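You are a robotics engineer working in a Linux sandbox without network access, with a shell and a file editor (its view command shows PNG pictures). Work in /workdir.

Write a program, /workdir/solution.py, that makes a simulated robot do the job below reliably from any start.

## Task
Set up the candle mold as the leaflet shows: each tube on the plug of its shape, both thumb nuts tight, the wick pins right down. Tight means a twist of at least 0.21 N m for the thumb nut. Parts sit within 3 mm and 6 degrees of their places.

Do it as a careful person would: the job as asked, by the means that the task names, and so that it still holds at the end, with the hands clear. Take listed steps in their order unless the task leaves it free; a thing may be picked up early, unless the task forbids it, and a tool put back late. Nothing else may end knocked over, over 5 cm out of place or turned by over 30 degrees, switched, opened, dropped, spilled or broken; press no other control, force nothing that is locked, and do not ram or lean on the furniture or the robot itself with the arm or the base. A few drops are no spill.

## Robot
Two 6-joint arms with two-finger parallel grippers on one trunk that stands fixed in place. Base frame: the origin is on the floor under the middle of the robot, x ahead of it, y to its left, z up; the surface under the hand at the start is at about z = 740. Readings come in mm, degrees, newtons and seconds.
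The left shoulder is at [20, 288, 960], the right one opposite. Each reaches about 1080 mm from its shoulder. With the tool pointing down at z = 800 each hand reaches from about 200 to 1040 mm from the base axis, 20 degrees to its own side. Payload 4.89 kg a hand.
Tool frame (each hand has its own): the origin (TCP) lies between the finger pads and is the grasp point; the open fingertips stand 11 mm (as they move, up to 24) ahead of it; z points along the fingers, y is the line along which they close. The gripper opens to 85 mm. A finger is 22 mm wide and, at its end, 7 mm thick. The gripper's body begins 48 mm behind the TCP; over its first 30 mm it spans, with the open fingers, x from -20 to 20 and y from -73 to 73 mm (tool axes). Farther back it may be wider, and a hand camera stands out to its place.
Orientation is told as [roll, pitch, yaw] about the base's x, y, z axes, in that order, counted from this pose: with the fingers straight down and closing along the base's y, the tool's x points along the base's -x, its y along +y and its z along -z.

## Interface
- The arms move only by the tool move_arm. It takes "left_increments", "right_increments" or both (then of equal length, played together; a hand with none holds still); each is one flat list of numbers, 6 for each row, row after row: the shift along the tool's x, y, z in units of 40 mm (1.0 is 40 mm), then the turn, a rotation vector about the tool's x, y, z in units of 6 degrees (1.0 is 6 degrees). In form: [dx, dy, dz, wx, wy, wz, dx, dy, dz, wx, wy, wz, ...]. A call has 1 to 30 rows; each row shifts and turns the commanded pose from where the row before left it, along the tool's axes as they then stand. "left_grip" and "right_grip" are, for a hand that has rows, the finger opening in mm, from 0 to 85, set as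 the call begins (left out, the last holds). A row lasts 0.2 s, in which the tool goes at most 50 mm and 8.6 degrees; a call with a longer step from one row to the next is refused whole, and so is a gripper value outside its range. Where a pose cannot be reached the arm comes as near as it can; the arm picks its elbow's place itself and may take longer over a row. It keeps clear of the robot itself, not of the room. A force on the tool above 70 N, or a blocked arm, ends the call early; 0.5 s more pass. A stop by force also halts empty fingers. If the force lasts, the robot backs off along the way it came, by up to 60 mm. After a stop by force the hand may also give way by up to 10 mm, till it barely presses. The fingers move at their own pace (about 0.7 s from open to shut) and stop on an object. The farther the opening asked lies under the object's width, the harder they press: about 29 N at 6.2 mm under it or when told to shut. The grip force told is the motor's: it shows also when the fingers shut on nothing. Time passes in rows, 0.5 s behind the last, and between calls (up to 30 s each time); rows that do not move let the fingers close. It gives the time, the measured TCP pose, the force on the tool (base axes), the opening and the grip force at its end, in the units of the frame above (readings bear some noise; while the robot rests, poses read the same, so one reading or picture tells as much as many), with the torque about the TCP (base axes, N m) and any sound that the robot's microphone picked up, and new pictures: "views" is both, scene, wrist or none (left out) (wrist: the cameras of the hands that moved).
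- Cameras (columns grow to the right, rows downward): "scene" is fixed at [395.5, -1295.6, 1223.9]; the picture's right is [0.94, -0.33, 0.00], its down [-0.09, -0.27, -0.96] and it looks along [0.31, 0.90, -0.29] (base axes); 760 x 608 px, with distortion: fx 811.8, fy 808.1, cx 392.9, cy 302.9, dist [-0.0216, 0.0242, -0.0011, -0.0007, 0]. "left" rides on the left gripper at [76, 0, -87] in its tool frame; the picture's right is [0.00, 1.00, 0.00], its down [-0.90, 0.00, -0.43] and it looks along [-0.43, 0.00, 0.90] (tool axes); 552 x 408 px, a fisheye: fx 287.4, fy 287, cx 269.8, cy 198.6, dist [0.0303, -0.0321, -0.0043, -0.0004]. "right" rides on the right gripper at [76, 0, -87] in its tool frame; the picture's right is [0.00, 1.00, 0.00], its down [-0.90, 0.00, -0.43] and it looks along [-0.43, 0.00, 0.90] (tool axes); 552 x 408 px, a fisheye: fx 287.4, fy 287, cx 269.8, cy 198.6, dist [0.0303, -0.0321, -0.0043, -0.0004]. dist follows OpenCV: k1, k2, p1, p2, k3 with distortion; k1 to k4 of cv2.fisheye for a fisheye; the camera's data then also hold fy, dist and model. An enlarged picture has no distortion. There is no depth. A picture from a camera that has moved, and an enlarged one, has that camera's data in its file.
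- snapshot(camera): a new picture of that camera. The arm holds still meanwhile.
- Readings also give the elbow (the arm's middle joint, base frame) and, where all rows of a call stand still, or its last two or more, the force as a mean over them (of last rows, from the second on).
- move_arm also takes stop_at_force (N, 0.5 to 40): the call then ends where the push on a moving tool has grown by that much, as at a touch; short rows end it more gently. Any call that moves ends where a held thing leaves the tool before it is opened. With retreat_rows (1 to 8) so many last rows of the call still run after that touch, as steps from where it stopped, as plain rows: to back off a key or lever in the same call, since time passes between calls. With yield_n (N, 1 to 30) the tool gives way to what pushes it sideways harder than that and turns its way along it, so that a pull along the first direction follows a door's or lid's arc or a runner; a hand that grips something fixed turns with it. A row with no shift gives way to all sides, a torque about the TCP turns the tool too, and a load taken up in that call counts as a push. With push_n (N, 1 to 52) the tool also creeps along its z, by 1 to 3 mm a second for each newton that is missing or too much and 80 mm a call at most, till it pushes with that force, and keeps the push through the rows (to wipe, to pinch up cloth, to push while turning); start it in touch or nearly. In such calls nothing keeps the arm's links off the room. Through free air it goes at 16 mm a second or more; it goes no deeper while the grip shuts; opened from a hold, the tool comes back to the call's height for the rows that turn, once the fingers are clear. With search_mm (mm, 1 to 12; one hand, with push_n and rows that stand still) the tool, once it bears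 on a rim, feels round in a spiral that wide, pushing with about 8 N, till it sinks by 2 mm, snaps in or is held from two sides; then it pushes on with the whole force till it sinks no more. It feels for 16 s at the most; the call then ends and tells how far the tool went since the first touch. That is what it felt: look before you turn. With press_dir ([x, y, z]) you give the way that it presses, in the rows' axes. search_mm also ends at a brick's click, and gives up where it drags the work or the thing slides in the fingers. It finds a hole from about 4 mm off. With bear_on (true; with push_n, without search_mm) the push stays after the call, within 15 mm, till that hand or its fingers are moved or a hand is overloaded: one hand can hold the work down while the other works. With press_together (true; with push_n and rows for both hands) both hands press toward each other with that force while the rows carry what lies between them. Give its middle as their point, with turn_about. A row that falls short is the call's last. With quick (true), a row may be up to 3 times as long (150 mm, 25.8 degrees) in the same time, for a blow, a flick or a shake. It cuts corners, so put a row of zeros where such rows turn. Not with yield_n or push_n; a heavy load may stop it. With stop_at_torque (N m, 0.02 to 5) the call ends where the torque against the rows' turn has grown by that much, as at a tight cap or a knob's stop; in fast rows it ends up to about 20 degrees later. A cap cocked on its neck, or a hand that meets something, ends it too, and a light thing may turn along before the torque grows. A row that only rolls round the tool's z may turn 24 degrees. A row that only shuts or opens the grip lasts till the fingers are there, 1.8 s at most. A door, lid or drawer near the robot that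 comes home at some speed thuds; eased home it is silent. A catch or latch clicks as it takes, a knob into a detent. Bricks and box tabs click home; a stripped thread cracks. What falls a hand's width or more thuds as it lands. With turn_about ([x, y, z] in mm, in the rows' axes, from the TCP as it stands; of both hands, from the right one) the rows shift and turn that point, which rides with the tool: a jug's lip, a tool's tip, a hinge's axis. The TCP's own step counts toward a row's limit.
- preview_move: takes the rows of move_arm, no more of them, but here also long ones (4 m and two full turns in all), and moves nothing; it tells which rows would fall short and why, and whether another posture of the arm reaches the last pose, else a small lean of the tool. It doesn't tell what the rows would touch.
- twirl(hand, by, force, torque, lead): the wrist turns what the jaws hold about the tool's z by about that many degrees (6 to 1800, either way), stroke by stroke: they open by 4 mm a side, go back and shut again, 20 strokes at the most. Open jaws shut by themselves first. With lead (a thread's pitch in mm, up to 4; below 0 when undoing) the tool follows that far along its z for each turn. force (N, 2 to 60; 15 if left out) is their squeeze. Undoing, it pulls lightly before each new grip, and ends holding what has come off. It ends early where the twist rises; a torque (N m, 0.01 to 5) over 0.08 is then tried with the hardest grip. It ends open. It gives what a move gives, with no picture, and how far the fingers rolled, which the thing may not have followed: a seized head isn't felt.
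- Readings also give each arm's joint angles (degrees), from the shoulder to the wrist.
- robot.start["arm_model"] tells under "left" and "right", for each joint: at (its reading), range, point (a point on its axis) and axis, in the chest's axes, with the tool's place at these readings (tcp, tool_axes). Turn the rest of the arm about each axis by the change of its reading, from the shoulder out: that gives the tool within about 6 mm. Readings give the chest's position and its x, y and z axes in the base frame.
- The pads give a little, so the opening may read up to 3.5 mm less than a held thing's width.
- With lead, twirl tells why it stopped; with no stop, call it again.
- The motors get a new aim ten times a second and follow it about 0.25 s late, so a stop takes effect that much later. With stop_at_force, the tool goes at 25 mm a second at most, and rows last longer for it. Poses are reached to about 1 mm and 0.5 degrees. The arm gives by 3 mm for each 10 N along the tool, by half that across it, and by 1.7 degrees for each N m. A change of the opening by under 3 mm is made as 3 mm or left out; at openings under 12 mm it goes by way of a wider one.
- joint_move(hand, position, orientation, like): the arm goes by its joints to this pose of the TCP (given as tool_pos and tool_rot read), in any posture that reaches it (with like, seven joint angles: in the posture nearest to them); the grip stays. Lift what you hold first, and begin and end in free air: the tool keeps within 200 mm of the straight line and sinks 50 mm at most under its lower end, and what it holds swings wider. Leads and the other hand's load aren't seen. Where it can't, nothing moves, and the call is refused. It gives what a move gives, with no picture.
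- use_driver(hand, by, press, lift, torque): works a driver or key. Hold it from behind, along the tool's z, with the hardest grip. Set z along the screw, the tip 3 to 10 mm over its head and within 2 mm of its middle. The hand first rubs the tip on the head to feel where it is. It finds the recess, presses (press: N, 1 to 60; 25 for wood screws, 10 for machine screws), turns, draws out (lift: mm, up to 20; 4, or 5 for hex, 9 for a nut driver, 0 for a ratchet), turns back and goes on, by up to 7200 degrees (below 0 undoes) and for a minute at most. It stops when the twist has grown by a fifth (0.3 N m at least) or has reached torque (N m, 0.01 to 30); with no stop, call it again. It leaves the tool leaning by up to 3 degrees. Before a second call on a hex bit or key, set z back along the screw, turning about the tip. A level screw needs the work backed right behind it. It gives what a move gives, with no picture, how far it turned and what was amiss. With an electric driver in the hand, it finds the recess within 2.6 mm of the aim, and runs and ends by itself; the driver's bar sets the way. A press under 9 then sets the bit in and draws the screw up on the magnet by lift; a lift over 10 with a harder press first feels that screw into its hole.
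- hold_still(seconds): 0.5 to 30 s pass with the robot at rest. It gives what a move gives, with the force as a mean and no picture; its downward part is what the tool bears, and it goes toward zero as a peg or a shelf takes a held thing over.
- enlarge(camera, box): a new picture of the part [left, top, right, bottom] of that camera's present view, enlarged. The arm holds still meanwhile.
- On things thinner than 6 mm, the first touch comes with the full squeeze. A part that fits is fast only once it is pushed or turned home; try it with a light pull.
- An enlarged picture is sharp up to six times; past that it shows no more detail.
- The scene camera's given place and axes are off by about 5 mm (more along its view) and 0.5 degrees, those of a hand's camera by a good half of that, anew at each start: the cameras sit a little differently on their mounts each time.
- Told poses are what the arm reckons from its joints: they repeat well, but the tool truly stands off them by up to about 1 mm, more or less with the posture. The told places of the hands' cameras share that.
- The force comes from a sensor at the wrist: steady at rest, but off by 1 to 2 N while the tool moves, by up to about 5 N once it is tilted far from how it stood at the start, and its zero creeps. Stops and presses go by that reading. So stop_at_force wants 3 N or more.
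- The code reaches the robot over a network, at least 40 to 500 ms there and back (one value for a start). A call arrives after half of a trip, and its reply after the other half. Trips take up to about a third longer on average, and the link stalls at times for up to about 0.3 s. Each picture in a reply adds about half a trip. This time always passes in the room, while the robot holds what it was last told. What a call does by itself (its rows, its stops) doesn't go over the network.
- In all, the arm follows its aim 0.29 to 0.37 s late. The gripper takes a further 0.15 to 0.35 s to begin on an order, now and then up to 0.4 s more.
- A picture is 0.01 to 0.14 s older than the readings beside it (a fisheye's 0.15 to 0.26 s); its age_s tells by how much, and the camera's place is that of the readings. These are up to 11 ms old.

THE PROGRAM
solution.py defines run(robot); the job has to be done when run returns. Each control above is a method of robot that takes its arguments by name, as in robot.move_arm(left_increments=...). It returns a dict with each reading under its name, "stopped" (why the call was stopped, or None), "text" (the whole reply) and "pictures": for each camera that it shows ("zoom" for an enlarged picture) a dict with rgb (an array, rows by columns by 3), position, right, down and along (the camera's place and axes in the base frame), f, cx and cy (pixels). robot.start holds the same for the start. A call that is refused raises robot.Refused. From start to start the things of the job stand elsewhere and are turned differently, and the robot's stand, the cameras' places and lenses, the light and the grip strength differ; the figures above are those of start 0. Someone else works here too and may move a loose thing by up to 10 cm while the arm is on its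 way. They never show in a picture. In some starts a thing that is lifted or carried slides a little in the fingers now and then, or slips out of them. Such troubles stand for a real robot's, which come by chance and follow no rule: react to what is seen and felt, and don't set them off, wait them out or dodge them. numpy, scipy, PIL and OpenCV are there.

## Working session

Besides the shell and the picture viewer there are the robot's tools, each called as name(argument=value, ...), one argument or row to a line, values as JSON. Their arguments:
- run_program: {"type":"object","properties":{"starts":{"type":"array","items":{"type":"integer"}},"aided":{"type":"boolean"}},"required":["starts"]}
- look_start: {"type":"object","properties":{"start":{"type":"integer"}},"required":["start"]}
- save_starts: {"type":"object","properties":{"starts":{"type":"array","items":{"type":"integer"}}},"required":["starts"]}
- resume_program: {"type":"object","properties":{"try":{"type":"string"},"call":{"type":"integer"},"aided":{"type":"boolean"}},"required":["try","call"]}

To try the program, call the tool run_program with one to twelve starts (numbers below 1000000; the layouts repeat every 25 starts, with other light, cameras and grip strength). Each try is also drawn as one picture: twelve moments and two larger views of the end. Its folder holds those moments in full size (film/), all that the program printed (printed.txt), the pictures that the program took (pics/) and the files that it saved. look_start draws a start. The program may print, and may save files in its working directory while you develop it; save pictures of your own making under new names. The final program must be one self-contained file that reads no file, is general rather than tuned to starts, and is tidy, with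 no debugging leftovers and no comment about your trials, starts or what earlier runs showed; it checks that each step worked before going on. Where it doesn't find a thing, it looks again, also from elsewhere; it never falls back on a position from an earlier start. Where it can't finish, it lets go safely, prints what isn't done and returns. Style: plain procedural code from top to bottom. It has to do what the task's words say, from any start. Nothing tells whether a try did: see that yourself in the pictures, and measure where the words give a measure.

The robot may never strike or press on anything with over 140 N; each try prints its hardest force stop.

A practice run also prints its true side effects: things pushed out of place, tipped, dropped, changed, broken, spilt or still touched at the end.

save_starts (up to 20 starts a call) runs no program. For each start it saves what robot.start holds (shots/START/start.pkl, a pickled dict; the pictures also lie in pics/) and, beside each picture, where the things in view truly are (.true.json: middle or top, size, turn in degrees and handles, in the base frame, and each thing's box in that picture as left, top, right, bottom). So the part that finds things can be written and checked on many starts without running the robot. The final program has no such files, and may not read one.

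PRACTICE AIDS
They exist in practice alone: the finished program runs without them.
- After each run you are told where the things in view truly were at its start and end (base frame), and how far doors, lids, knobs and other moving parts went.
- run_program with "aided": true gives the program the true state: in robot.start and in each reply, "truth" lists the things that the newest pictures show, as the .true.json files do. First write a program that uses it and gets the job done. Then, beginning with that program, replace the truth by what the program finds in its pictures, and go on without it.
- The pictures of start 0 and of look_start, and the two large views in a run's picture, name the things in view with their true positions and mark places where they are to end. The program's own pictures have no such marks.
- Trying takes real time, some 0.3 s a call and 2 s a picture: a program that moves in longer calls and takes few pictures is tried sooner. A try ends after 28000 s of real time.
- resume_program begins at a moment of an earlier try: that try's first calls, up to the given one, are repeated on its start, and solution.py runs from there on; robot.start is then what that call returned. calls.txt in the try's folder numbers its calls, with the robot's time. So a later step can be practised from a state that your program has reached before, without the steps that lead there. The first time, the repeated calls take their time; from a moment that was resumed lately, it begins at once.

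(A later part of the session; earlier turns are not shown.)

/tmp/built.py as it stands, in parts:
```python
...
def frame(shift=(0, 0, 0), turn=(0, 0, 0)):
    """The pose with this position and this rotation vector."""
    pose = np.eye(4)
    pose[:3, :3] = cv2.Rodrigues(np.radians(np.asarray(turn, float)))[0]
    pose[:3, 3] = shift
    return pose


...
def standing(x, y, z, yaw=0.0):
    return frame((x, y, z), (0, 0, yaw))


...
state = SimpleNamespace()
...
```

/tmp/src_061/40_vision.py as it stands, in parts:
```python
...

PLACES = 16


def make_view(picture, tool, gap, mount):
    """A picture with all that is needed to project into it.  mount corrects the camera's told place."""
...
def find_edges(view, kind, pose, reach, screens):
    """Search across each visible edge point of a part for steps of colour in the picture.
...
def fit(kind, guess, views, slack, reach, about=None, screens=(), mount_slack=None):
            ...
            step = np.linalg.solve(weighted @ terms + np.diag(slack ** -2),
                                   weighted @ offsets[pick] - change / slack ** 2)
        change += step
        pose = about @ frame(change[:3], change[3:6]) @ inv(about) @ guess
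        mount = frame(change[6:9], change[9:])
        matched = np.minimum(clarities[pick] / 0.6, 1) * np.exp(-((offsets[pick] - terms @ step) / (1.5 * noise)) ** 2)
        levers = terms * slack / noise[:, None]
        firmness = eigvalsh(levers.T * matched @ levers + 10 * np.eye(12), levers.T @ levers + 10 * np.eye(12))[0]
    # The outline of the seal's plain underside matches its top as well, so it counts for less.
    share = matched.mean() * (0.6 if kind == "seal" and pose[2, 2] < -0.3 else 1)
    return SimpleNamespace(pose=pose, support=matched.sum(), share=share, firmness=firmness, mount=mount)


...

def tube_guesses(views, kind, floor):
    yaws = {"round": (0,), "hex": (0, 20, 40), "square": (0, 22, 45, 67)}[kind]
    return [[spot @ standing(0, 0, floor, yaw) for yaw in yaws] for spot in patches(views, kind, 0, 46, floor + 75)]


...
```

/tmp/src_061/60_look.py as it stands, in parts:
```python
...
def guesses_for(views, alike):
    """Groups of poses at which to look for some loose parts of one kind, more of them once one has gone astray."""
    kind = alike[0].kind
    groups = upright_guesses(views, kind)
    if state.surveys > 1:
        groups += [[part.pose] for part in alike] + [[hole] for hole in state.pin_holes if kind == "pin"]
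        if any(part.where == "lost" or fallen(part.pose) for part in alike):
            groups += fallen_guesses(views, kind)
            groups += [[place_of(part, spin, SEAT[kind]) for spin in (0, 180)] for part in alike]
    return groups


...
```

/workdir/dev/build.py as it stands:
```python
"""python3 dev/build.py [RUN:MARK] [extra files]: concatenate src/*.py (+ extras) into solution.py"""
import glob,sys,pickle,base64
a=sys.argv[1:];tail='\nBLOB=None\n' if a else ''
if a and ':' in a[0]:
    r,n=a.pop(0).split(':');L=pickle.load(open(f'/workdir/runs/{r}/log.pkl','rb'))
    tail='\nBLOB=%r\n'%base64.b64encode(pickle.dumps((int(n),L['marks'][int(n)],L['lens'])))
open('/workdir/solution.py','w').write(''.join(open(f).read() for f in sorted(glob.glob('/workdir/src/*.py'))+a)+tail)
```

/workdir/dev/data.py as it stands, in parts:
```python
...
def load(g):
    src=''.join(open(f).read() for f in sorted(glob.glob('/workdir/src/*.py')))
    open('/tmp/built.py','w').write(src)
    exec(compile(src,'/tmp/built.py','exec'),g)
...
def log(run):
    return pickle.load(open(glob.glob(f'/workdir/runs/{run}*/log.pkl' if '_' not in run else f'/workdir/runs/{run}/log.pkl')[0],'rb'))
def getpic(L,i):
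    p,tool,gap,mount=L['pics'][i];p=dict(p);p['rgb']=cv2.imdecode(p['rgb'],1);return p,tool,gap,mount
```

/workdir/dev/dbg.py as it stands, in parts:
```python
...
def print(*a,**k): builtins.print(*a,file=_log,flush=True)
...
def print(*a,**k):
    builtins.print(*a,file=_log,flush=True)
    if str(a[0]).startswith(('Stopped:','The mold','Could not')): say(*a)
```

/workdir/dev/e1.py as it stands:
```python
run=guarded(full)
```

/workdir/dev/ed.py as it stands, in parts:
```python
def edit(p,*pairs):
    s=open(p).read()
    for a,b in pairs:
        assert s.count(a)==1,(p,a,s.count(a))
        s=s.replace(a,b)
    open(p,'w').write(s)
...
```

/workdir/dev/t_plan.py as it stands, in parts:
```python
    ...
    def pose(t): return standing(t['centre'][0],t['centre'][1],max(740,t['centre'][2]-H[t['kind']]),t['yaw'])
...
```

View /workdir/v/s.jpg

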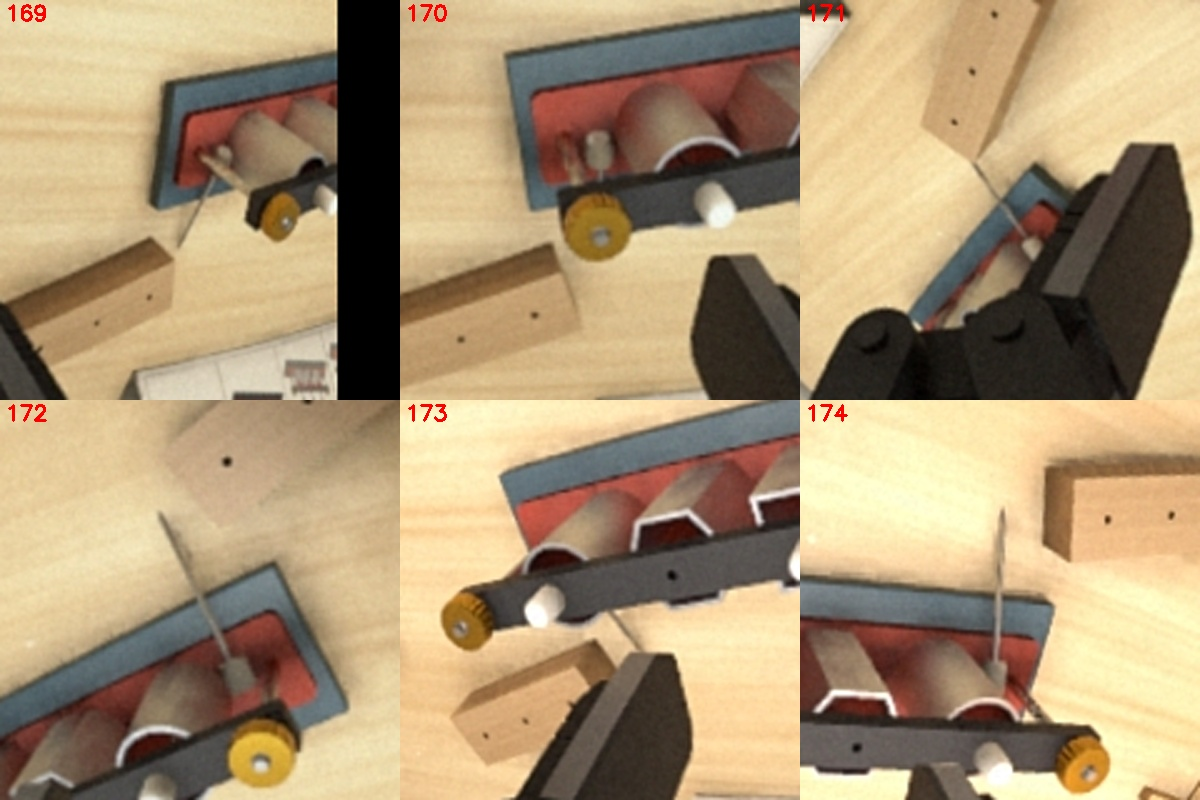

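```bash
cd /workdir; cat > /tmp/e.py <<'EOF'
import sys;sys.path.insert(0,'dev')
from ed import *
edit('src/40_vision.py',
('''    # The outline of the seal's plain underside matches its top as well, so it counts for less.
    share = matched.mean() * (0.6 if kind == "seal" and pose[2, 2] < -0.3 else 1)
''','''    # The outline of the seal's plain underside matches its top as well, so it counts for less.
    share = matched.sum() / max(len(matched), FEWEST_POINTS) * (0.6 if kind == "seal" and pose[2, 2] < -0.3 else 1)
'''),
('PLACES = 16\n','PLACES, FEWEST_POINTS = 16, 32\n'),
('''def tube_guesses(''','''def pin_stances(hole):
    """A pin in a hole of its block: right down, or stuck aslant in the hole's mouth."""
    return [hole] + [hole @ standing(0, 0, 18, yaw) @ frame(turn=(lean, 0, 0))
                     for lean in (6, 13) for yaw in range(0, 360, 30)]


def tube_guesses('''))
edit('src/60_look.py',
('''[[hole] for hole in state.pin_holes if kind == "pin"]''','''[pin_stances(hole) for hole in state.pin_holes if kind == "pin"]'''))
EOF
python3 /tmp/e.py; python3 dev/t_rank.py 061_start154 688 "range(146,152)" pin | cut -c1-200
cat > /tmp/t3.py <<'EOF'
import sys;sys.path.insert(0,'dev')
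from data import *
load(globals())
import re,collections
lo=collections.defaultdict(list)
for run in ['060_start136','060_start140','060_start143','061_start153']:
    L=log(run);txt=open(f'runs/{run}/log.txt').read()
    for m in re.finditer(r'fit#(\d+) ',txt):
        f=L['fits'][int(m[1])]
        views=[make_view(*getpic(L,i)) for i in f['views']]
        n=0
        for v in views:
            e=find_edges(v,f['kind'],f['pose'],2,f['screens']); n+=0 if e is None else len(e.points)
        lo[f['kind']].append(n)
for k in lo: print(k,sorted(lo[k])[:8])
EOF
python3 /tmp/t3.py
```

```text
pin 0.63 [ 926. -143.  864.] lean 13.0 [np.float64(0.57), np.float64(0.69), np.float64(0.64)] [(np.float64(1.0), np.float64(0.64)), (np.float64(1.0), np.float64(0.69)), (np.float64(1.0), np.float64(0.
pin 0.46 [975. 274. 763.] lean 89.0 [np.float64(0.46)] [(np.float64(0.6), np.float64(0.14)), (np.float64(1.0), np.float64(0.46))]
pin 0.37 [ 937. -144.  764.] lean 79.0 [np.float64(0.34), np.float64(0.36), np.float64(0.39)] [(np.float64(1.0), np.float64(0.39)), (np.float64(1.0), np.float64(0.36)), (np.float64(1.0), np.float64(0.
pin 0.34 [ 938. -146.  748.] lean 77.0 [np.float64(0.3), np.float64(0.33), np.float64(0.39)] [(np.float64(1.0), np.float64(0.39)), (np.float64(1.0), np.float64(0.33)), (np.float64(1.0), np.float64(0.3
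pin 0.33 [690.  -2. 750.] lean 83.0 [np.float64(0.33), np.float64(0.31), np.float64(0.34)] [(np.float64(1.0), np.float64(0.1)), (np.float64(1.0), np.float64(0.22)), (np.float64(1.0), np.float64(0.31))
pin 0.29 [ 925. -145.  850.] lean 0.0 [np.float64(0.36), np.float64(0.26), np.float64(0.24)] [(np.float64(1.0), np.float64(0.22)), (np.float64(1.0), np.float64(0.24)), (np.float64(1.0), np.float64(0.3
pin 0.27 [977. 131. 762.] lean 79.0 [np.float64(0.2), np.float64(0.32), np.float64(0.3)] [(np.float64(1.0), np.float64(0.38)), (np.float64(1.0), np.float64(0.32)), (np.float64(1.0), np.float64(0.3)), 
pin 0.25 [980. 218. 760.] lean 53.0 [np.float64(0.39), np.float64(0.14), np.float64(0.22)] [(np.float64(1.0), np.float64(0.14)), (np.float64(1.0), np.float64(0.22)), (np.float64(0.9), np.float64(0.39)
pin 0.17 [ 911. -166.  849.] lean 2.0 [np.float64(0.03), np.float64(0.28), np.float64(0.21)] [(np.float64(1.0), np.float64(0.21)), (np.float64(1.0), np.float64(0.28)), (np.float64(1.0), np.float64(0.0
pin 0.16 [ 977. -197.  849.] lean 0.0 [np.float64(0.16)] [(np.float64(0.6), np.float64(0.01)), (np.float64(1.0), np.float64(0.16))]
pin 0.15 [ 923. -198.  865.] lean 13.0 [np.float64(0.23), np.float64(0.18), np.float64(0.03)] [(np.float64(1.0), np.float64(0.03)), (np.float64(1.0), np.float64(0.18)), (np.float64(1.0), np.float64(0.
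pin 0.14 [541. 147. 747.] lean 67.0 [np.float64(0.1), np.float64(0.19)] [(np.float64(0.9), np.float64(0.15)), (np.float64(1.0), np.float64(0.1)), (np.float64(1.0), np.float64(0.19))]
seal [182, 183, 184, 184, 185, 185, 187, 187]
base [70, 74, 77, 80, 92, 94, 94, 99]
round [69, 70, 72, 75, 79, 86, 88, 89]
hex [66, 70, 73, 78, 85, 90, 94, 95]
square [69, 70, 70, 71, 76, 77, 77, 80]
bar [142, 149, 149, 151]
bar over mold [54, 54, 54, 55, 56, 56, 57, 63]
nut [27, 40, 52, 55, 55, 55, 55, 55]
pin [96, 96, 96, 96, 96, 96, 96, 96]
whole pin [35, 49, 50, 50, 50, 50, 50, 50]
```

```bash
cd /workdir; python3 dev/build.py 061_start154:688 dev/dbg.py dev/e1.py
```

```text
(no output)
```

resume_program(
  try="061_start154",
  call=688,
)

```text
start 154: the program ran to its end; ended at 1757 s after 46 calls; force stops 0; side effects: mould nut1 was dropped, not set down; mould seal was dropped, not set down; mould rou was dropped, not set down; picture: runs/062_start154/film.png
truly, at the start (base frame, mm): mold base middle [743.0, -44.0, 805.0], turned -178.0 degrees; mold seal middle [805.0, -359.0, 759.0], turned -13.0 degrees; round mold tube middle [882.0, 203.0, 777.0], turned -90.0 degrees; hexagonal mold tube middle [756.0, 241.0, 777.0], turned -9.0 degrees; square mold tube middle [796.0, 125.0, 777.0], turned -156.0 degrees; clamp bar middle [799.0, -455.0, 760.0], turned -175.0 degrees; wick pin middle [910.0, -161.0, 802.0], turned -87.0 degrees; wick pin middle [910.0, -212.0, 802.0], turned -88.0 degrees; wick pin middle [914.0, -260.0, 802.0], turned -88.0 degrees; thumb nut middle [811.0, -317.0, 748.0], turned -100.0 degrees; thumb nut middle [721.0, -148.0, 748.0], turned -92.0 degrees
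truly, at the end (base frame, mm): mold base middle [743.0, -44.0, 805.0], turned -178.0 degrees; mold seal middle [743.0, -43.0, 764.0], turned 2.0 degrees; round mold tube middle [673.0, -47.0, 801.0], turned 67.0 degrees; hexagonal mold tube middle [743.0, -43.0, 801.0], turned 2.0 degrees; square mold tube middle [813.0, -41.0, 801.0], turned -177.0 degrees; clamp bar middle [743.0, -43.0, 845.0], turned -178.0 degrees; wick pin middle [812.0, -41.0, 814.0], turned -116.0 degrees; wick pin middle [672.0, -46.0, 814.0], turned -100.0 degrees; wick pin middle [742.0, -43.0, 814.0], turned 153.0 degrees; thumb nut middle [618.0, -49.0, 859.0], turned -83.0 degrees; thumb nut middle [868.0, -39.0, 859.0], turned -12.0 degrees
The mold is set up.
```

```bash
cd /workdir; python3 dev/build.py; wc -l solution.py; awk 'length>120{print FILENAME": "FNR}' solution.py; python3 -m pyflakes solution.py 2>&1 | head; python3 - <<'EOF'
import ast,re,collections
src=open('solution.py').read();t=ast.parse(src)
names=[]
for n in t.body:
    if isinstance(n,(ast.FunctionDef,ast.ClassDef)): names.append(n.name)
    elif isinstance(n,ast.Assign):
        for x in ast.walk(n.targets[0]):
            if isinstance(x,ast.Name): names.append(x.id)
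    elif isinstance(n,(ast.Import,ast.ImportFrom)): names+=[(a.asname or a.name) for a in n.names]
use=collections.Counter(x.id for x in ast.walk(t) if isinstance(x,ast.Name) and isinstance(x.ctx,ast.Load))
print('unused',[n for n in names if not use[n]]);print('dups',[n for n,c in collections.Counter(names).items() if c>1])
for f in ast.walk(t):
    if isinstance(f,ast.FunctionDef):
        st={x.id for x in ast.walk(f) if isinstance(x,ast.Name) and isinstance(x.ctx,ast.Store)}|{a.arg for a in f.args.args}
        ld={x.id for x in ast.walk(f) if isinstance(x,ast.Name) and isinstance(x.ctx,ast.Load)}
        if st-ld-{'_'}: print(f.name,st-ld)
EOF
grep -n "#" solution.py | grep -v -- "-----"; grep -n "print(\|open(\|truth\|BLOB" solution.py; tail -5 solution.py
```

```text
1807 solution.py
python3.13: No module named pyflakes
unused ['run']
dups []
137:# Colour steps from the inside of an edge to its outside; only their sign is used.
423:    # The outline of the seal's plain underside matches its top as well, so it counts for less.
553:        # The pins stand evenly spaced in their block, so two of them point to a third that is hard to make out.
609:SIDE_LIMIT = 550.0  # The wrist stays on this side of the table's left edge, where a wall may stand.
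966:                # The long sides of a plate match even where it is shifted along them.
1457:        # A plate that sits askew on the studs comes free once it is level.
1545:            # A pin that is held beside its hole binds in it, and pushes the hand the way it has to go.
475:def footprint(length, width, yaw):
509:    scores = np.array([cv2.filter2D(plan, -1, footprint(length, width, yaw), borderType=cv2.BORDER_CONSTANT)
1785:            print(f"Could not put down what the {hand} hand holds: {trouble}")
1803:        print("The mold is set up.")
1806:        print(f"Stopped: {trouble}. Not in place: {missing}. The thumb nuts are {'' if tight else 'not '}tight.")
        print("The mold is set up.")
    except (Trouble, robot.Refused) as trouble:
        missing = ", ".join(NAMES[part.kind] for part in state.parts if part.where != "mold") or "nothing"
        print(f"Stopped: {trouble}. Not in place: {missing}. The thumb nuts are {'' if tight else 'not '}tight.")
    let_go()
```

run_program(
  starts=[155,156,157,158,159,160,161,162,163,164,165,166],
)

```text
start 155: the program ran to its end; ended at 889 s after 427 calls; force stops 0; side effects: none; picture: runs/063_start155/film.png
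truly, at the start (base frame, mm): mold base middle [654.0, -173.0, 805.0], turned -177.0 degrees; mold seal middle [820.0, -462.0, 762.0], turned -4.0 degrees; round mold tube middle [767.0, 177.0, 777.0], turned 130.0 degrees; hexagonal mold tube middle [720.0, 22.0, 777.0], turned -93.0 degrees; square mold tube middle [822.0, -52.0, 777.0], turned -114.0 degrees; clamp bar middle [815.0, -539.0, 760.0], turned -4.0 degrees; wick pin middle [891.0, -136.0, 802.0], turned -79.0 degrees; wick pin middle [898.0, -187.0, 802.0], turned -79.0 degrees; wick pin middle [909.0, -234.0, 802.0], turned -79.0 degrees; thumb nut middle [684.0, -390.0, 748.0], turned -175.0 degrees; thumb nut middle [716.0, -332.0, 748.0], turned -80.0 degrees; parts rest middle [818.0, -494.0, 747.0], turned -4.0 degrees
truly, at the end (base frame, mm): mold base middle [654.0, -173.0, 805.0], turned -177.0 degrees; mold seal middle [654.0, -173.0, 764.0], turned 3.0 degrees; round mold tube middle [584.0, -177.0, 801.0], turned 103.0 degrees; hexagonal mold tube middle [654.0, -173.0, 801.0], turned -117.0 degrees; square mold tube middle [724.0, -169.0, 801.0], turned -87.0 degrees; clamp bar middle [654.0, -172.0, 845.0], turned 2.0 degrees; wick pin middle [654.0, -172.0, 814.0], turned -77.0 degrees; wick pin middle [724.0, -170.0, 814.0], turned -73.0 degrees; wick pin middle [585.0, -175.0, 814.0], turned -61.0 degrees; thumb nut middle [779.0, -167.0, 859.0], turned 124.0 degrees; thumb nut middle [529.0, -179.0, 859.0], turned -62.0 degrees
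The mold is set up.

start 156: the program ran to its end; ended at 849 s after 427 calls; force stops 0; side effects: none; picture: runs/063_start156/film.png
truly, at the start (base frame, mm): mold base middle [690.0, -97.0, 805.0], turned 26.0 degrees; mold seal middle [875.0, -375.0, 762.0], turned -9.0 degrees; round mold tube middle [736.0, 209.0, 777.0], turned 16.0 degrees; hexagonal mold tube middle [704.0, 124.0, 777.0], turned 72.0 degrees; square mold tube middle [876.0, 246.0, 777.0], turned -48.0 degrees; clamp bar middle [737.0, -549.0, 746.0], turned 32.0 degrees; wick pin middle [905.0, -82.0, 802.0], turned -97.0 degrees; wick pin middle [897.0, -132.0, 802.0], turned -97.0 degrees; wick pin middle [893.0, -181.0, 802.0], turned -97.0 degrees; thumb nut middle [613.0, -267.0, 748.0], turned -148.0 degrees; thumb nut middle [912.0, -275.0, 748.0], turned 57.0 degrees; pin block middle [898.0, -133.0, 758.0], turned -97.0 degrees; parts rest middle [870.0, -407.0, 747.0], turned -9.0 degrees
truly, at the end (base frame, mm): mold base middle [690.0, -98.0, 805.0], turned 26.0 degrees; mold seal middle [690.0, -97.0, 764.0], turned 26.0 degrees; round mold tube middle [626.0, -128.0, 801.0], turned -18.0 degrees; hexagonal mold tube middle [690.0, -97.0, 801.0], turned 86.0 degrees; square mold tube middle [752.0, -66.0, 801.0], turned -64.0 degrees; clamp bar middle [690.0, -98.0, 845.0], turned 26.0 degrees; wick pin middle [627.0, -128.0, 814.0], turned -89.0 degrees; wick pin middle [752.0, -67.0, 814.0], turned -96.0 degrees; wick pin middle [690.0, -97.0, 814.0], turned -87.0 degrees; thumb nut middle [802.0, -43.0, 859.0], turned 146.0 degrees; thumb nut middle [577.0, -152.0, 859.0], turned 70.0 degrees
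The mold is set up.

start 157: the program ran to its end; ended at 1062 s after 467 calls; force stops 0; side effects: none; picture: runs/063_start157/film.png
truly, at the start (base frame, mm): mold base middle [766.0, -48.0, 805.0], turned -103.0 degrees; mold seal middle [906.0, -397.0, 762.0], turned 6.0 degrees; round mold tube middle [900.0, 217.0, 777.0], turned 104.0 degrees; hexagonal mold tube middle [803.0, 156.0, 777.0], turned 87.0 degrees; square mold tube middle [952.0, 77.0, 777.0], turned 122.0 degrees; clamp bar middle [878.0, -597.0, 746.0], turned 131.0 degrees; wick pin middle [905.0, -206.0, 802.0], turned -74.0 degrees; wick pin middle [916.0, -256.0, 802.0], turned -74.0 degrees; wick pin middle [931.0, -302.0, 802.0], turned -74.0 degrees; thumb nut middle [666.0, -278.0, 748.0], turned -67.0 degrees; thumb nut middle [783.0, -316.0, 748.0], turned 96.0 degrees; pin block middle [918.0, -255.0, 758.0], turned -74.0 degrees
truly, at the end (base frame, mm): mold base middle [766.0, -48.0, 805.0], turned -103.0 degrees; mold seal middle [766.0, -48.0, 764.0], turned 77.0 degrees; round mold tube middle [750.0, -116.0, 801.0], turned 131.0 degrees; hexagonal mold tube middle [766.0, -48.0, 801.0], turned 17.0 degrees; square mold tube middle [782.0, 19.0, 801.0], turned 77.0 degrees; clamp bar middle [765.0, -48.0, 845.0], turned -103.0 degrees; wick pin middle [781.0, 21.0, 814.0], turned -42.0 degrees; wick pin middle [765.0, -48.0, 814.0], turned -58.0 degrees; wick pin middle [750.0, -116.0, 814.0], turned -57.0 degrees; thumb nut middle [738.0, -170.0, 859.0], turned -89.0 degrees; thumb nut middle [794.0, 74.0, 859.0], turned 47.0 degrees
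The mold is set up.

start 158: the program ran to its end; ended at 875 s after 451 calls; force stops 0; side effects: none; picture: runs/063_start158/film.png
truly, at the start (base frame, mm): mold base middle [715.0, -52.0, 805.0], turned 8.0 degrees; mold seal middle [709.0, -360.0, 762.0], turned -1.0 degrees; round mold tube middle [872.0, 294.0, 777.0], turned -107.0 degrees; hexagonal mold tube middle [676.0, 146.0, 777.0], turned -155.0 degrees; square mold tube middle [878.0, 89.0, 777.0], turned 22.0 degrees; clamp bar middle [1000.0, -480.0, 746.0], turned -69.0 degrees; wick pin middle [957.0, -117.0, 802.0], turned -107.0 degrees; wick pin middle [940.0, -166.0, 802.0], turned -107.0 degrees; wick pin middle [927.0, -213.0, 802.0], turned -107.0 degrees; thumb nut middle [622.0, -311.0, 748.0], turned -87.0 degrees; thumb nut middle [783.0, -163.0, 748.0], turned 126.0 degrees; parts rest middle [724.0, -425.0, 747.0], turned 3.0 degrees
truly, at the end (base frame, mm): mold base middle [715.0, -52.0, 805.0], turned 8.0 degrees; mold seal middle [716.0, -52.0, 764.0], turned 8.0 degrees; round mold tube middle [646.0, -62.0, 801.0], turned -129.0 degrees; hexagonal mold tube middle [715.0, -52.0, 801.0], turned -172.0 degrees; square mold tube middle [786.0, -43.0, 801.0], turned 8.0 degrees; clamp bar middle [716.0, -52.0, 845.0], turned 8.0 degrees; wick pin middle [647.0, -62.0, 814.0], turned -100.0 degrees; wick pin middle [784.0, -42.0, 814.0], turned -100.0 degrees; wick pin middle [716.0, -51.0, 814.0], turned -68.0 degrees; thumb nut middle [592.0, -70.0, 859.0], turned -64.0 degrees; thumb nut middle [839.0, -35.0, 859.0], turned 45.0 degrees
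The mold is set up.

start 159: the program ran to its end; ended at 955 s after 452 calls; force stops 0; side effects: none; picture: runs/063_start159/film.png
truly, at the start (base frame, mm): mold base middle [696.0, -105.0, 805.0], turned -16.0 degrees; mold seal middle [991.0, -417.0, 748.0], turned 91.0 degrees; round mold tube middle [827.0, 288.0, 777.0], turned -155.0 degrees; hexagonal mold tube middle [909.0, 50.0, 777.0], turned -95.0 degrees; square mold tube middle [913.0, 158.0, 777.0], turned -63.0 degrees; clamp bar middle [625.0, -382.0, 746.0], turned -107.0 degrees; wick pin middle [921.0, -177.0, 802.0], turned -92.0 degrees; wick pin middle [917.0, -228.0, 802.0], turned -92.0 degrees; wick pin middle [917.0, -277.0, 802.0], turned -92.0 degrees; thumb nut middle [744.0, -295.0, 748.0], turned 29.0 degrees; thumb nut middle [856.0, -250.0, 748.0], turned 16.0 degrees; parts rest middle [850.0, -455.0, 747.0], turned 0.0 degrees
truly, at the end (base frame, mm): mold base middle [696.0, -105.0, 805.0], turned -15.0 degrees; mold seal middle [697.0, -104.0, 764.0], turned 164.0 degrees; round mold tube middle [764.0, -123.0, 801.0], turned 174.0 degrees; hexagonal mold tube middle [696.0, -105.0, 801.0], turned -75.0 degrees; square mold tube middle [629.0, -86.0, 801.0], turned -106.0 degrees; clamp bar middle [696.0, -105.0, 845.0], turned 164.0 degrees; wick pin middle [695.0, -105.0, 814.0], turned -77.0 degrees; wick pin middle [763.0, -123.0, 814.0], turned -77.0 degrees; wick pin middle [629.0, -85.0, 814.0], turned -92.0 degrees; thumb nut middle [575.0, -71.0, 859.0], turned 44.0 degrees; thumb nut middle [816.0, -138.0, 859.0], turned -38.0 degrees
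The mold is set up.

start 160: the program ran to its end; ended at 841 s after 435 calls; force stops 0; side effects: none; picture: runs/063_start160/film.png
truly, at the start (base frame, mm): mold base middle [758.0, -62.0, 805.0], turned -79.0 degrees; mold seal middle [803.0, -377.0, 762.0], turned 177.0 degrees; round mold tube middle [775.0, 290.0, 777.0], turned -72.0 degrees; hexagonal mold tube middle [744.0, 164.0, 777.0], turned -25.0 degrees; square mold tube middle [870.0, 139.0, 777.0], turned 100.0 degrees; clamp bar middle [906.0, -541.0, 755.0], turned -23.0 degrees; wick pin middle [932.0, -155.0, 802.0], turned -107.0 degrees; wick pin middle [915.0, -204.0, 802.0], turned -107.0 degrees; wick pin middle [903.0, -251.0, 802.0], turned -107.0 degrees; thumb nut middle [721.0, -273.0, 748.0], turned -108.0 degrees; thumb nut middle [777.0, -288.0, 748.0], turned -166.0 degrees
truly, at the end (base frame, mm): mold base middle [758.0, -62.0, 805.0], turned -79.0 degrees; mold seal middle [758.0, -62.0, 764.0], turned -79.0 degrees; round mold tube middle [745.0, 6.0, 801.0], turned -105.0 degrees; hexagonal mold tube middle [758.0, -62.0, 801.0], turned -79.0 degrees; square mold tube middle [771.0, -132.0, 801.0], turned 11.0 degrees; clamp bar middle [758.0, -63.0, 845.0], turned 101.0 degrees; wick pin middle [758.0, -63.0, 814.0], turned -111.0 degrees; wick pin middle [771.0, -131.0, 814.0], turned -96.0 degrees; wick pin middle [746.0, 6.0, 814.0], turned -81.0 degrees; thumb nut middle [734.0, 60.0, 859.0], turned -75.0 degrees; thumb nut middle [782.0, -185.0, 859.0], turned 115.0 degrees
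The mold is set up.

start 161: the program ran to its end; ended at 947 s after 463 calls; force stops 0; side effects: none; picture: runs/063_start161/film.png
truly, at the start (base frame, mm): mold base middle [674.0, -89.0, 805.0], turned 20.0 degrees; mold seal middle [894.0, -363.0, 762.0], turned 5.0 degrees; round mold tube middle [911.0, 262.0, 777.0], turned 100.0 degrees; hexagonal mold tube middle [876.0, 101.0, 777.0], turned -162.0 degrees; square mold tube middle [838.0, 191.0, 777.0], turned -84.0 degrees; clamp bar middle [876.0, -551.0, 746.0], turned -160.0 degrees; wick pin middle [888.0, -113.0, 802.0], turned -91.0 degrees; wick pin middle [885.0, -164.0, 802.0], turned -91.0 degrees; wick pin middle [886.0, -213.0, 802.0], turned -91.0 degrees; thumb nut middle [753.0, -276.0, 748.0], turned -121.0 degrees; thumb nut middle [863.0, -280.0, 748.0], turned 108.0 degrees; pin block middle [887.0, -165.0, 758.0], turned -91.0 degrees; parts rest middle [897.0, -395.0, 747.0], turned 5.0 degrees
truly, at the end (base frame, mm): mold base middle [674.0, -90.0, 805.0], turned 20.0 degrees; mold seal middle [674.0, -89.0, 764.0], turned 20.0 degrees; round mold tube middle [609.0, -114.0, 801.0], turned 59.0 degrees; hexagonal mold tube middle [675.0, -89.0, 801.0], turned -99.0 degrees; square mold tube middle [740.0, -65.0, 801.0], turned -70.0 degrees; clamp bar middle [674.0, -89.0, 845.0], turned -160.0 degrees; wick pin middle [740.0, -65.0, 814.0], turned -86.0 degrees; wick pin middle [608.0, -114.0, 814.0], turned -86.0 degrees; wick pin middle [674.0, -90.0, 814.0], turned -71.0 degrees; thumb nut middle [557.0, -133.0, 859.0], turned -101.0 degrees; thumb nut middle [792.0, -46.0, 859.0], turned 133.0 degrees
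The mold is set up.

start 162: the program ran to its end; ended at 1010 s after 472 calls; force stops 0; side effects: none; picture: runs/063_start162/film.png
truly, at the start (base frame, mm): mold base middle [668.0, -107.0, 805.0], turned -145.0 degrees; mold seal middle [925.0, -373.0, 762.0], turned 7.0 degrees; round mold tube middle [833.0, 259.0, 777.0], turned -163.0 degrees; hexagonal mold tube middle [728.0, 137.0, 777.0], turned -64.0 degrees; square mold tube middle [861.0, 28.0, 777.0], turned 90.0 degrees; clamp bar middle [814.0, -556.0, 746.0], turned 172.0 degrees; wick pin middle [914.0, -91.0, 802.0], turned -81.0 degrees; wick pin middle [920.0, -142.0, 802.0], turned -81.0 degrees; wick pin middle [930.0, -190.0, 802.0], turned -81.0 degrees; thumb nut middle [727.0, -279.0, 748.0], turned 25.0 degrees; thumb nut middle [880.0, -264.0, 748.0], turned -73.0 degrees
truly, at the end (base frame, mm): mold base middle [668.0, -107.0, 805.0], turned -145.0 degrees; mold seal middle [668.0, -108.0, 764.0], turned 35.0 degrees; round mold tube middle [611.0, -148.0, 801.0], turned -169.0 degrees; hexagonal mold tube middle [668.0, -107.0, 801.0], turned -85.0 degrees; square mold tube middle [726.0, -67.0, 801.0], turned 125.0 degrees; clamp bar middle [669.0, -107.0, 845.0], turned -145.0 degrees; wick pin middle [668.0, -107.0, 814.0], turned -77.0 degrees; wick pin middle [726.0, -68.0, 814.0], turned -77.0 degrees; wick pin middle [611.0, -147.0, 814.0], turned -60.0 degrees; thumb nut middle [566.0, -179.0, 859.0], turned 32.0 degrees; thumb nut middle [771.0, -36.0, 859.0], turned -125.0 degrees
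The mold is set up.

start 163: the program ran to its end; ended at 1021 s after 470 calls; force stops 0; side effects: none; picture: runs/063_start163/film.png
truly, at the start (base frame, mm): mold base middle [684.0, -67.0, 805.0], turned 149.0 degrees; mold seal middle [860.0, -371.0, 762.0], turned -171.0 degrees; round mold tube middle [738.0, 217.0, 777.0], turned 179.0 degrees; hexagonal mold tube middle [850.0, 124.0, 777.0], turned 0.0 degrees; square mold tube middle [896.0, 230.0, 777.0], turned -78.0 degrees; clamp bar middle [810.0, -520.0, 746.0], turned 2.0 degrees; wick pin middle [969.0, -174.0, 802.0], turned -113.0 degrees; wick pin middle [946.0, -220.0, 802.0], turned -113.0 degrees; wick pin middle [929.0, -265.0, 802.0], turned -113.0 degrees; thumb nut middle [653.0, -246.0, 748.0], turned 32.0 degrees; thumb nut middle [784.0, -266.0, 748.0], turned -179.0 degrees; parts rest middle [874.0, -400.0, 747.0], turned 1.0 degrees
truly, at the end (base frame, mm): mold base middle [684.0, -67.0, 805.0], turned 149.0 degrees; mold seal middle [684.0, -68.0, 764.0], turned 149.0 degrees; round mold tube middle [743.0, -104.0, 801.0], turned 162.0 degrees; hexagonal mold tube middle [684.0, -68.0, 801.0], turned -31.0 degrees; square mold tube middle [625.0, -31.0, 801.0], turned -121.0 degrees; clamp bar middle [685.0, -67.0, 845.0], turned -31.0 degrees; wick pin middle [744.0, -103.0, 814.0], turned -116.0 degrees; wick pin middle [684.0, -67.0, 814.0], turned -99.0 degrees; wick pin middle [625.0, -31.0, 814.0], turned -146.0 degrees; thumb nut middle [791.0, -132.0, 859.0], turned -51.0 degrees; thumb nut middle [577.0, -2.0, 859.0], turned -114.0 degrees
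The mold is set up.

start 164: the program ran to its end; ended at 899 s after 443 calls; force stops 0; side effects: none; picture: runs/063_start164/film.png
truly, at the start (base frame, mm): mold base middle [681.0, 103.0, 805.0], turned 90.0 degrees; mold seal middle [702.0, -156.0, 748.0], turned -167.0 degrees; round mold tube middle [901.0, 249.0, 777.0], turned -131.0 degrees; hexagonal mold tube middle [814.0, 152.0, 777.0], turned 65.0 degrees; square mold tube middle [948.0, 135.0, 777.0], turned -165.0 degrees; clamp bar middle [782.0, -386.0, 760.0], turned 167.0 degrees; wick pin middle [913.0, -124.0, 802.0], turned -87.0 degrees; wick pin middle [913.0, -175.0, 802.0], turned -87.0 degrees; wick pin middle [918.0, -224.0, 802.0], turned -87.0 degrees; thumb nut middle [769.0, -249.0, 748.0], turned -91.0 degrees; thumb nut middle [833.0, -246.0, 748.0], turned -97.0 degrees; parts rest middle [813.0, -371.0, 747.0], turned 18.0 degrees; pin block middle [915.0, -175.0, 758.0], turned -87.0 degrees
truly, at the end (base frame, mm): mold base middle [681.0, 103.0, 805.0], turned 90.0 degrees; mold seal middle [681.0, 103.0, 764.0], turned -90.0 degrees; round mold tube middle [681.0, 173.0, 801.0], turned -177.0 degrees; hexagonal mold tube middle [681.0, 103.0, 801.0], turned -30.0 degrees; square mold tube middle [680.0, 33.0, 801.0], turned 90.0 degrees; clamp bar middle [680.0, 103.0, 845.0], turned -90.0 degrees; wick pin middle [680.0, 103.0, 814.0], turned -73.0 degrees; wick pin middle [681.0, 173.0, 814.0], turned -57.0 degrees; wick pin middle [680.0, 33.0, 814.0], turned -58.0 degrees; thumb nut middle [681.0, 228.0, 859.0], turned -159.0 degrees; thumb nut middle [681.0, -22.0, 859.0], turned -19.0 degrees
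The mold is set up.

start 165: the program ran to its end; ended at 949 s after 534 calls; force stops 0; side effects: none; picture: runs/063_start165/film.png
truly, at the start (base frame, mm): mold base middle [799.0, -15.0, 805.0], turned -6.0 degrees; mold seal middle [924.0, -380.0, 762.0], turned -6.0 degrees; round mold tube middle [805.0, 235.0, 777.0], turned -95.0 degrees; hexagonal mold tube middle [724.0, 149.0, 777.0], turned -71.0 degrees; square mold tube middle [884.0, 127.0, 777.0], turned -166.0 degrees; clamp bar middle [812.0, -493.0, 746.0], turned 14.0 degrees; wick pin middle [931.0, -160.0, 802.0], turned -109.0 degrees; wick pin middle [913.0, -208.0, 802.0], turned -109.0 degrees; wick pin middle [899.0, -254.0, 802.0], turned -109.0 degrees; thumb nut middle [706.0, -196.0, 748.0], turned 143.0 degrees; thumb nut middle [785.0, -168.0, 748.0], turned 6.0 degrees; parts rest middle [873.0, -403.0, 747.0], turned 2.0 degrees
truly, at the end (base frame, mm): mold base middle [799.0, -17.0, 805.0], turned -6.0 degrees; mold seal middle [799.0, -17.0, 764.0], turned -6.0 degrees; round mold tube middle [730.0, -9.0, 801.0], turned -116.0 degrees; hexagonal mold tube middle [799.0, -17.0, 801.0], turned -66.0 degrees; square mold tube middle [868.0, -25.0, 801.0], turned 174.0 degrees; clamp bar middle [799.0, -17.0, 845.0], turned -7.0 degrees; wick pin middle [798.0, -16.0, 814.0], turned -101.0 degrees; wick pin middle [868.0, -24.0, 814.0], turned -85.0 degrees; wick pin middle [729.0, -9.0, 814.0], turned -86.0 degrees; thumb nut middle [923.0, -31.0, 859.0], turned 60.0 degrees; thumb nut middle [674.0, -3.0, 859.0], turned 15.0 degrees
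The mold is set up.

start 166: the program ran to its end; ended at 1241 s after 559 calls; force stops 0; side effects: none; picture: runs/063_start166/film.png
truly, at the start (base frame, mm): mold base middle [696.0, -73.0, 805.0], turned 179.0 degrees; mold seal middle [738.0, -226.0, 748.0], turned 167.0 degrees; round mold tube middle [922.0, 230.0, 777.0], turned 20.0 degrees; hexagonal mold tube middle [801.0, 135.0, 777.0], turned 151.0 degrees; square mold tube middle [937.0, 123.0, 777.0], turned -169.0 degrees; clamp bar middle [858.0, -537.0, 760.0], turned 13.0 degrees; wick pin middle [927.0, -215.0, 802.0], turned -75.0 degrees; wick pin middle [938.0, -265.0, 802.0], turned -75.0 degrees; wick pin middle [953.0, -311.0, 802.0], turned -75.0 degrees; thumb nut middle [716.0, -319.0, 748.0], turned 100.0 degrees; thumb nut middle [814.0, -325.0, 748.0], turned 101.0 degrees
truly, at the end (base frame, mm): mold base middle [696.0, -73.0, 805.0], turned 179.0 degrees; mold seal middle [697.0, -73.0, 764.0], turned 179.0 degrees; round mold tube middle [766.0, -74.0, 801.0], turned -11.0 degrees; hexagonal mold tube middle [697.0, -73.0, 801.0], turned 179.0 degrees; square mold tube middle [626.0, -72.0, 801.0], turned 179.0 degrees; clamp bar middle [696.0, -73.0, 845.0], turned -1.0 degrees; wick pin middle [766.0, -73.0, 814.0], turned -61.0 degrees; wick pin middle [696.0, -73.0, 814.0], turned 163.0 degrees; wick pin middle [626.0, -72.0, 814.0], turned -45.0 degrees; thumb nut middle [821.0, -76.0, 859.0], turned 94.0 degrees; thumb nut middle [571.0, -71.0, 859.0], turned 129.0 degrees
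The mold is set up.
```

```bash
cd /workdir; ls runs/063_start166 runs/063_start166/film | head -40; sed -n 1,6p runs/063_start166/calls.txt | cut -c1-260; for r in runs/063_start*; do echo $r $(cat $r/printed.txt | tr '\n' ' ') snapshots $(grep -c snapshot $r/calls.txt) push $(grep -c push_n $r/calls.txt); done; cmp <(cat src/*.py) solution.py && echo same
```

```text
runs/063_start166:
calls.txt
film
film.png
pics
printed.txt
solution.py

runs/063_start166/film:
00_0s.png
01_51s.png
02_75s.png
03_138s.png
04_203s.png
05_287s.png
06_399s.png
07_500s.png
08_713s.png
09_975s.png
10_1091s.png
11_1241s.png
1 3.1 s move_arm
2 6.0 s move_arm
3 6.1 s snapshot
4 10.1 s move_arm
5 10.2 s snapshot
6 15.1 s move_arm
runs/063_start155 The mold is set up. snapshots 6 push 0
runs/063_start156 The mold is set up. snapshots 6 push 0
runs/063_start157 The mold is set up. snapshots 12 push 0
runs/063_start158 The mold is set up. snapshots 6 push 0
runs/063_start159 The mold is set up. snapshots 12 push 0
runs/063_start160 The mold is set up. snapshots 6 push 0
runs/063_start161 The mold is set up. snapshots 12 push 0
runs/063_start162 The mold is set up. snapshots 6 push 0
runs/063_start163 The mold is set up. snapshots 18 push 0
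runs/063_start164 The mold is set up. snapshots 6 push 0
runs/063_start165 The mold is set up. snapshots 6 push 0
runs/063_start166 The mold is set up. snapshots 30 push 0
same
```

View /workdir/runs/063_start166/film.png

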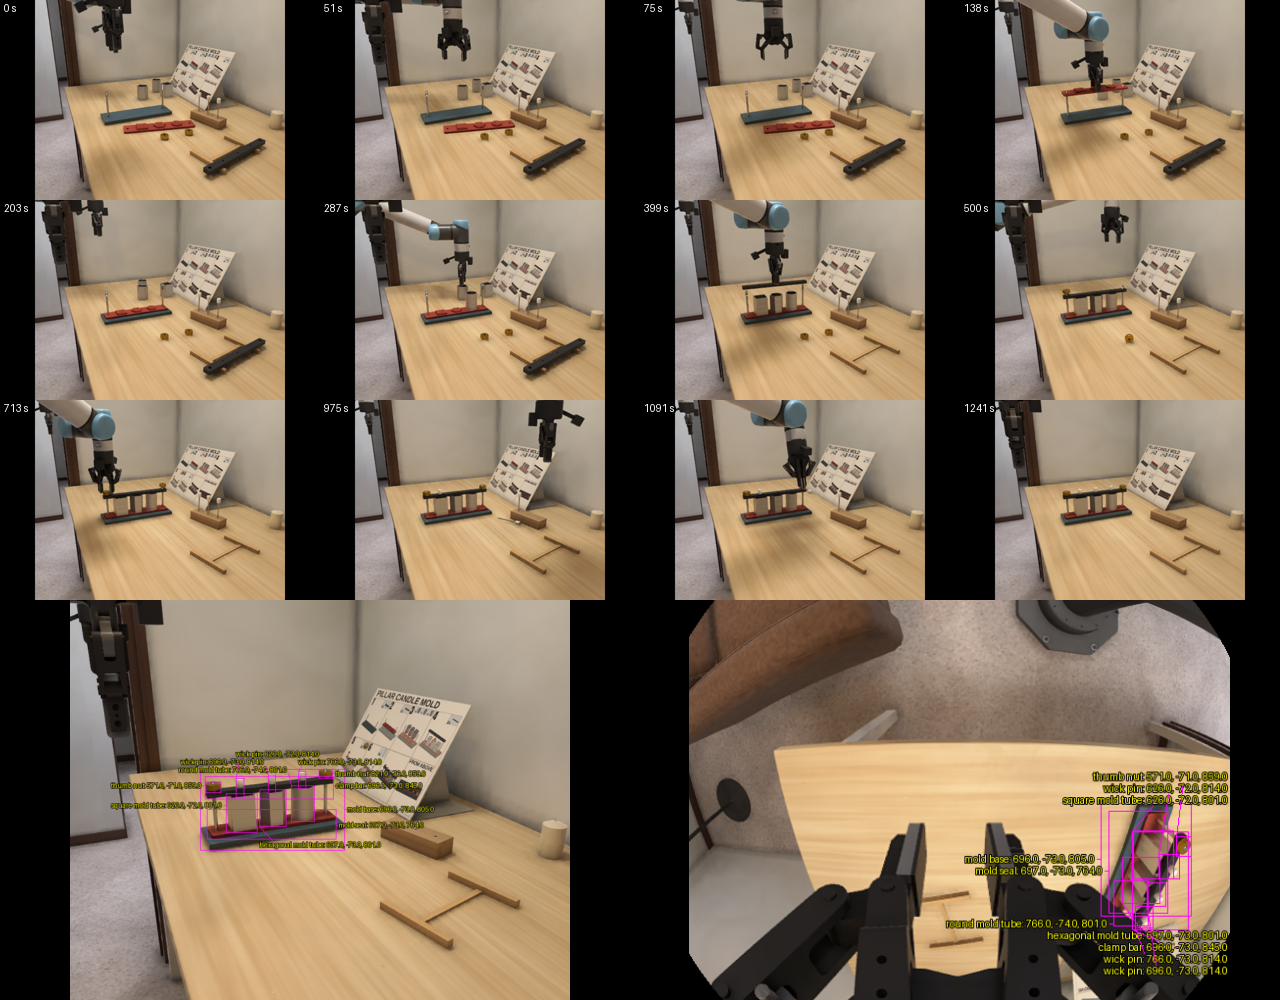

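```bash
cd /workdir; for s in 157 159 161 163 166; do echo $s $(grep snapshot runs/063_start$s/calls.txt | awk 'NR%6==1{print $2}'); ls runs/063_start$s/film | tr '\n' ' '; echo; ls runs/063_start$s/pics | grep -v json | tr '\n' ' ' | cut -c1-400; echo; done
```

```text
157 6.5 214.9
00_0s.png 01_31s.png 02_75s.png 03_121s.png 04_174s.png 05_225s.png 06_359s.png 07_444s.png 08_610s.png 09_754s.png 10_978s.png 11_1062s.png 
000_left.png 000_right.png 000_scene.png 004_right.png 006_right.png 009_right.png 011_right.png 015_left.png 019_left.png 023_zoom.png 027_zoom.png 030_zoom.png 032_zoom.png 037_zoom.png 041_zoom.png 044_zoom.png 046_zoom.png 050_zoom.png 060_zoom.png 062_zoom.png 066_zoom.png 079_zoom.png 085_zoom.png 090_zoom.png 103_right.png 105_right.png 108_right.png 110_right.png 114_left.png 116_left.png 

159 5.9 294.4
00_0s.png 01_36s.png 02_79s.png 03_125s.png 04_160s.png 05_224s.png 06_283s.png 07_412s.png 08_514s.png 09_637s.png 10_878s.png 11_955s.png 
000_left.png 000_right.png 000_scene.png 004_right.png 006_right.png 009_right.png 011_right.png 015_left.png 018_left.png 022_zoom.png 026_zoom.png 029_zoom.png 031_zoom.png 036_zoom.png 040_zoom.png 043_zoom.png 045_zoom.png 049_zoom.png 059_zoom.png 061_zoom.png 065_zoom.png 073_zoom.png 079_zoom.png 085_zoom.png 090_zoom.png 098_zoom.png 101_zoom.png 104_zoom.png 113_zoom.png 117_zoom.png 125_

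161 6.2 187.2
00_0s.png 01_36s.png 02_66s.png 03_128s.png 04_159s.png 05_211s.png 06_297s.png 07_368s.png 08_459s.png 09_639s.png 10_787s.png 11_947s.png 
000_left.png 000_right.png 000_scene.png 004_right.png 006_right.png 009_right.png 011_right.png 015_left.png 018_left.png 022_zoom.png 026_zoom.png 029_zoom.png 031_zoom.png 036_zoom.png 040_zoom.png 043_zoom.png 045_zoom.png 049_zoom.png 058_zoom.png 060_zoom.png 064_zoom.png 073_zoom.png 079_zoom.png 084_zoom.png 090_right.png 092_right.png 095_right.png 097_right.png 101_left.png 103_left.png 

163 5.8 186.4 863.0
00_0s.png 01_35s.png 02_78s.png 03_129s.png 04_161s.png 05_210s.png 06_325s.png 07_407s.png 08_510s.png 09_635s.png 10_872s.png 11_1021s.png 
000_left.png 000_right.png 000_scene.png 004_right.png 006_right.png 009_right.png 011_right.png 015_left.png 018_left.png 022_zoom.png 026_zoom.png 029_zoom.png 031_zoom.png 036_zoom.png 040_zoom.png 043_zoom.png 045_zoom.png 049_zoom.png 058_zoom.png 060_zoom.png 064_zoom.png 071_zoom.png 078_zoom.png 083_zoom.png 089_right.png 091_right.png 094_right.png 096_right.png 100_left.png 102_left.png 

166 6.1 180.4 470.3 523.2 965.6
00_0s.png 01_51s.png 02_75s.png 03_138s.png 04_203s.png 05_287s.png 06_399s.png 07_500s.png 08_713s.png 09_975s.png 10_1091s.png 11_1241s.png 
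000_left.png 000_right.png 000_scene.png 004_right.png 006_right.png 009_right.png 011_right.png 015_left.png 018_left.png 022_zoom.png 026_zoom.png 029_zoom.png 031_zoom.png 036_zoom.png 040_zoom.png 043_zoom.png 045_zoom.png 049_zoom.png 058_zoom.png 060_zoom.png 064_zoom.png 068_zoom.png 073_zoom.png 079_zoom.png 084_zoom.png 090_right.png 092_right.png 095_right.png 097_right.png 101_left.png 
```

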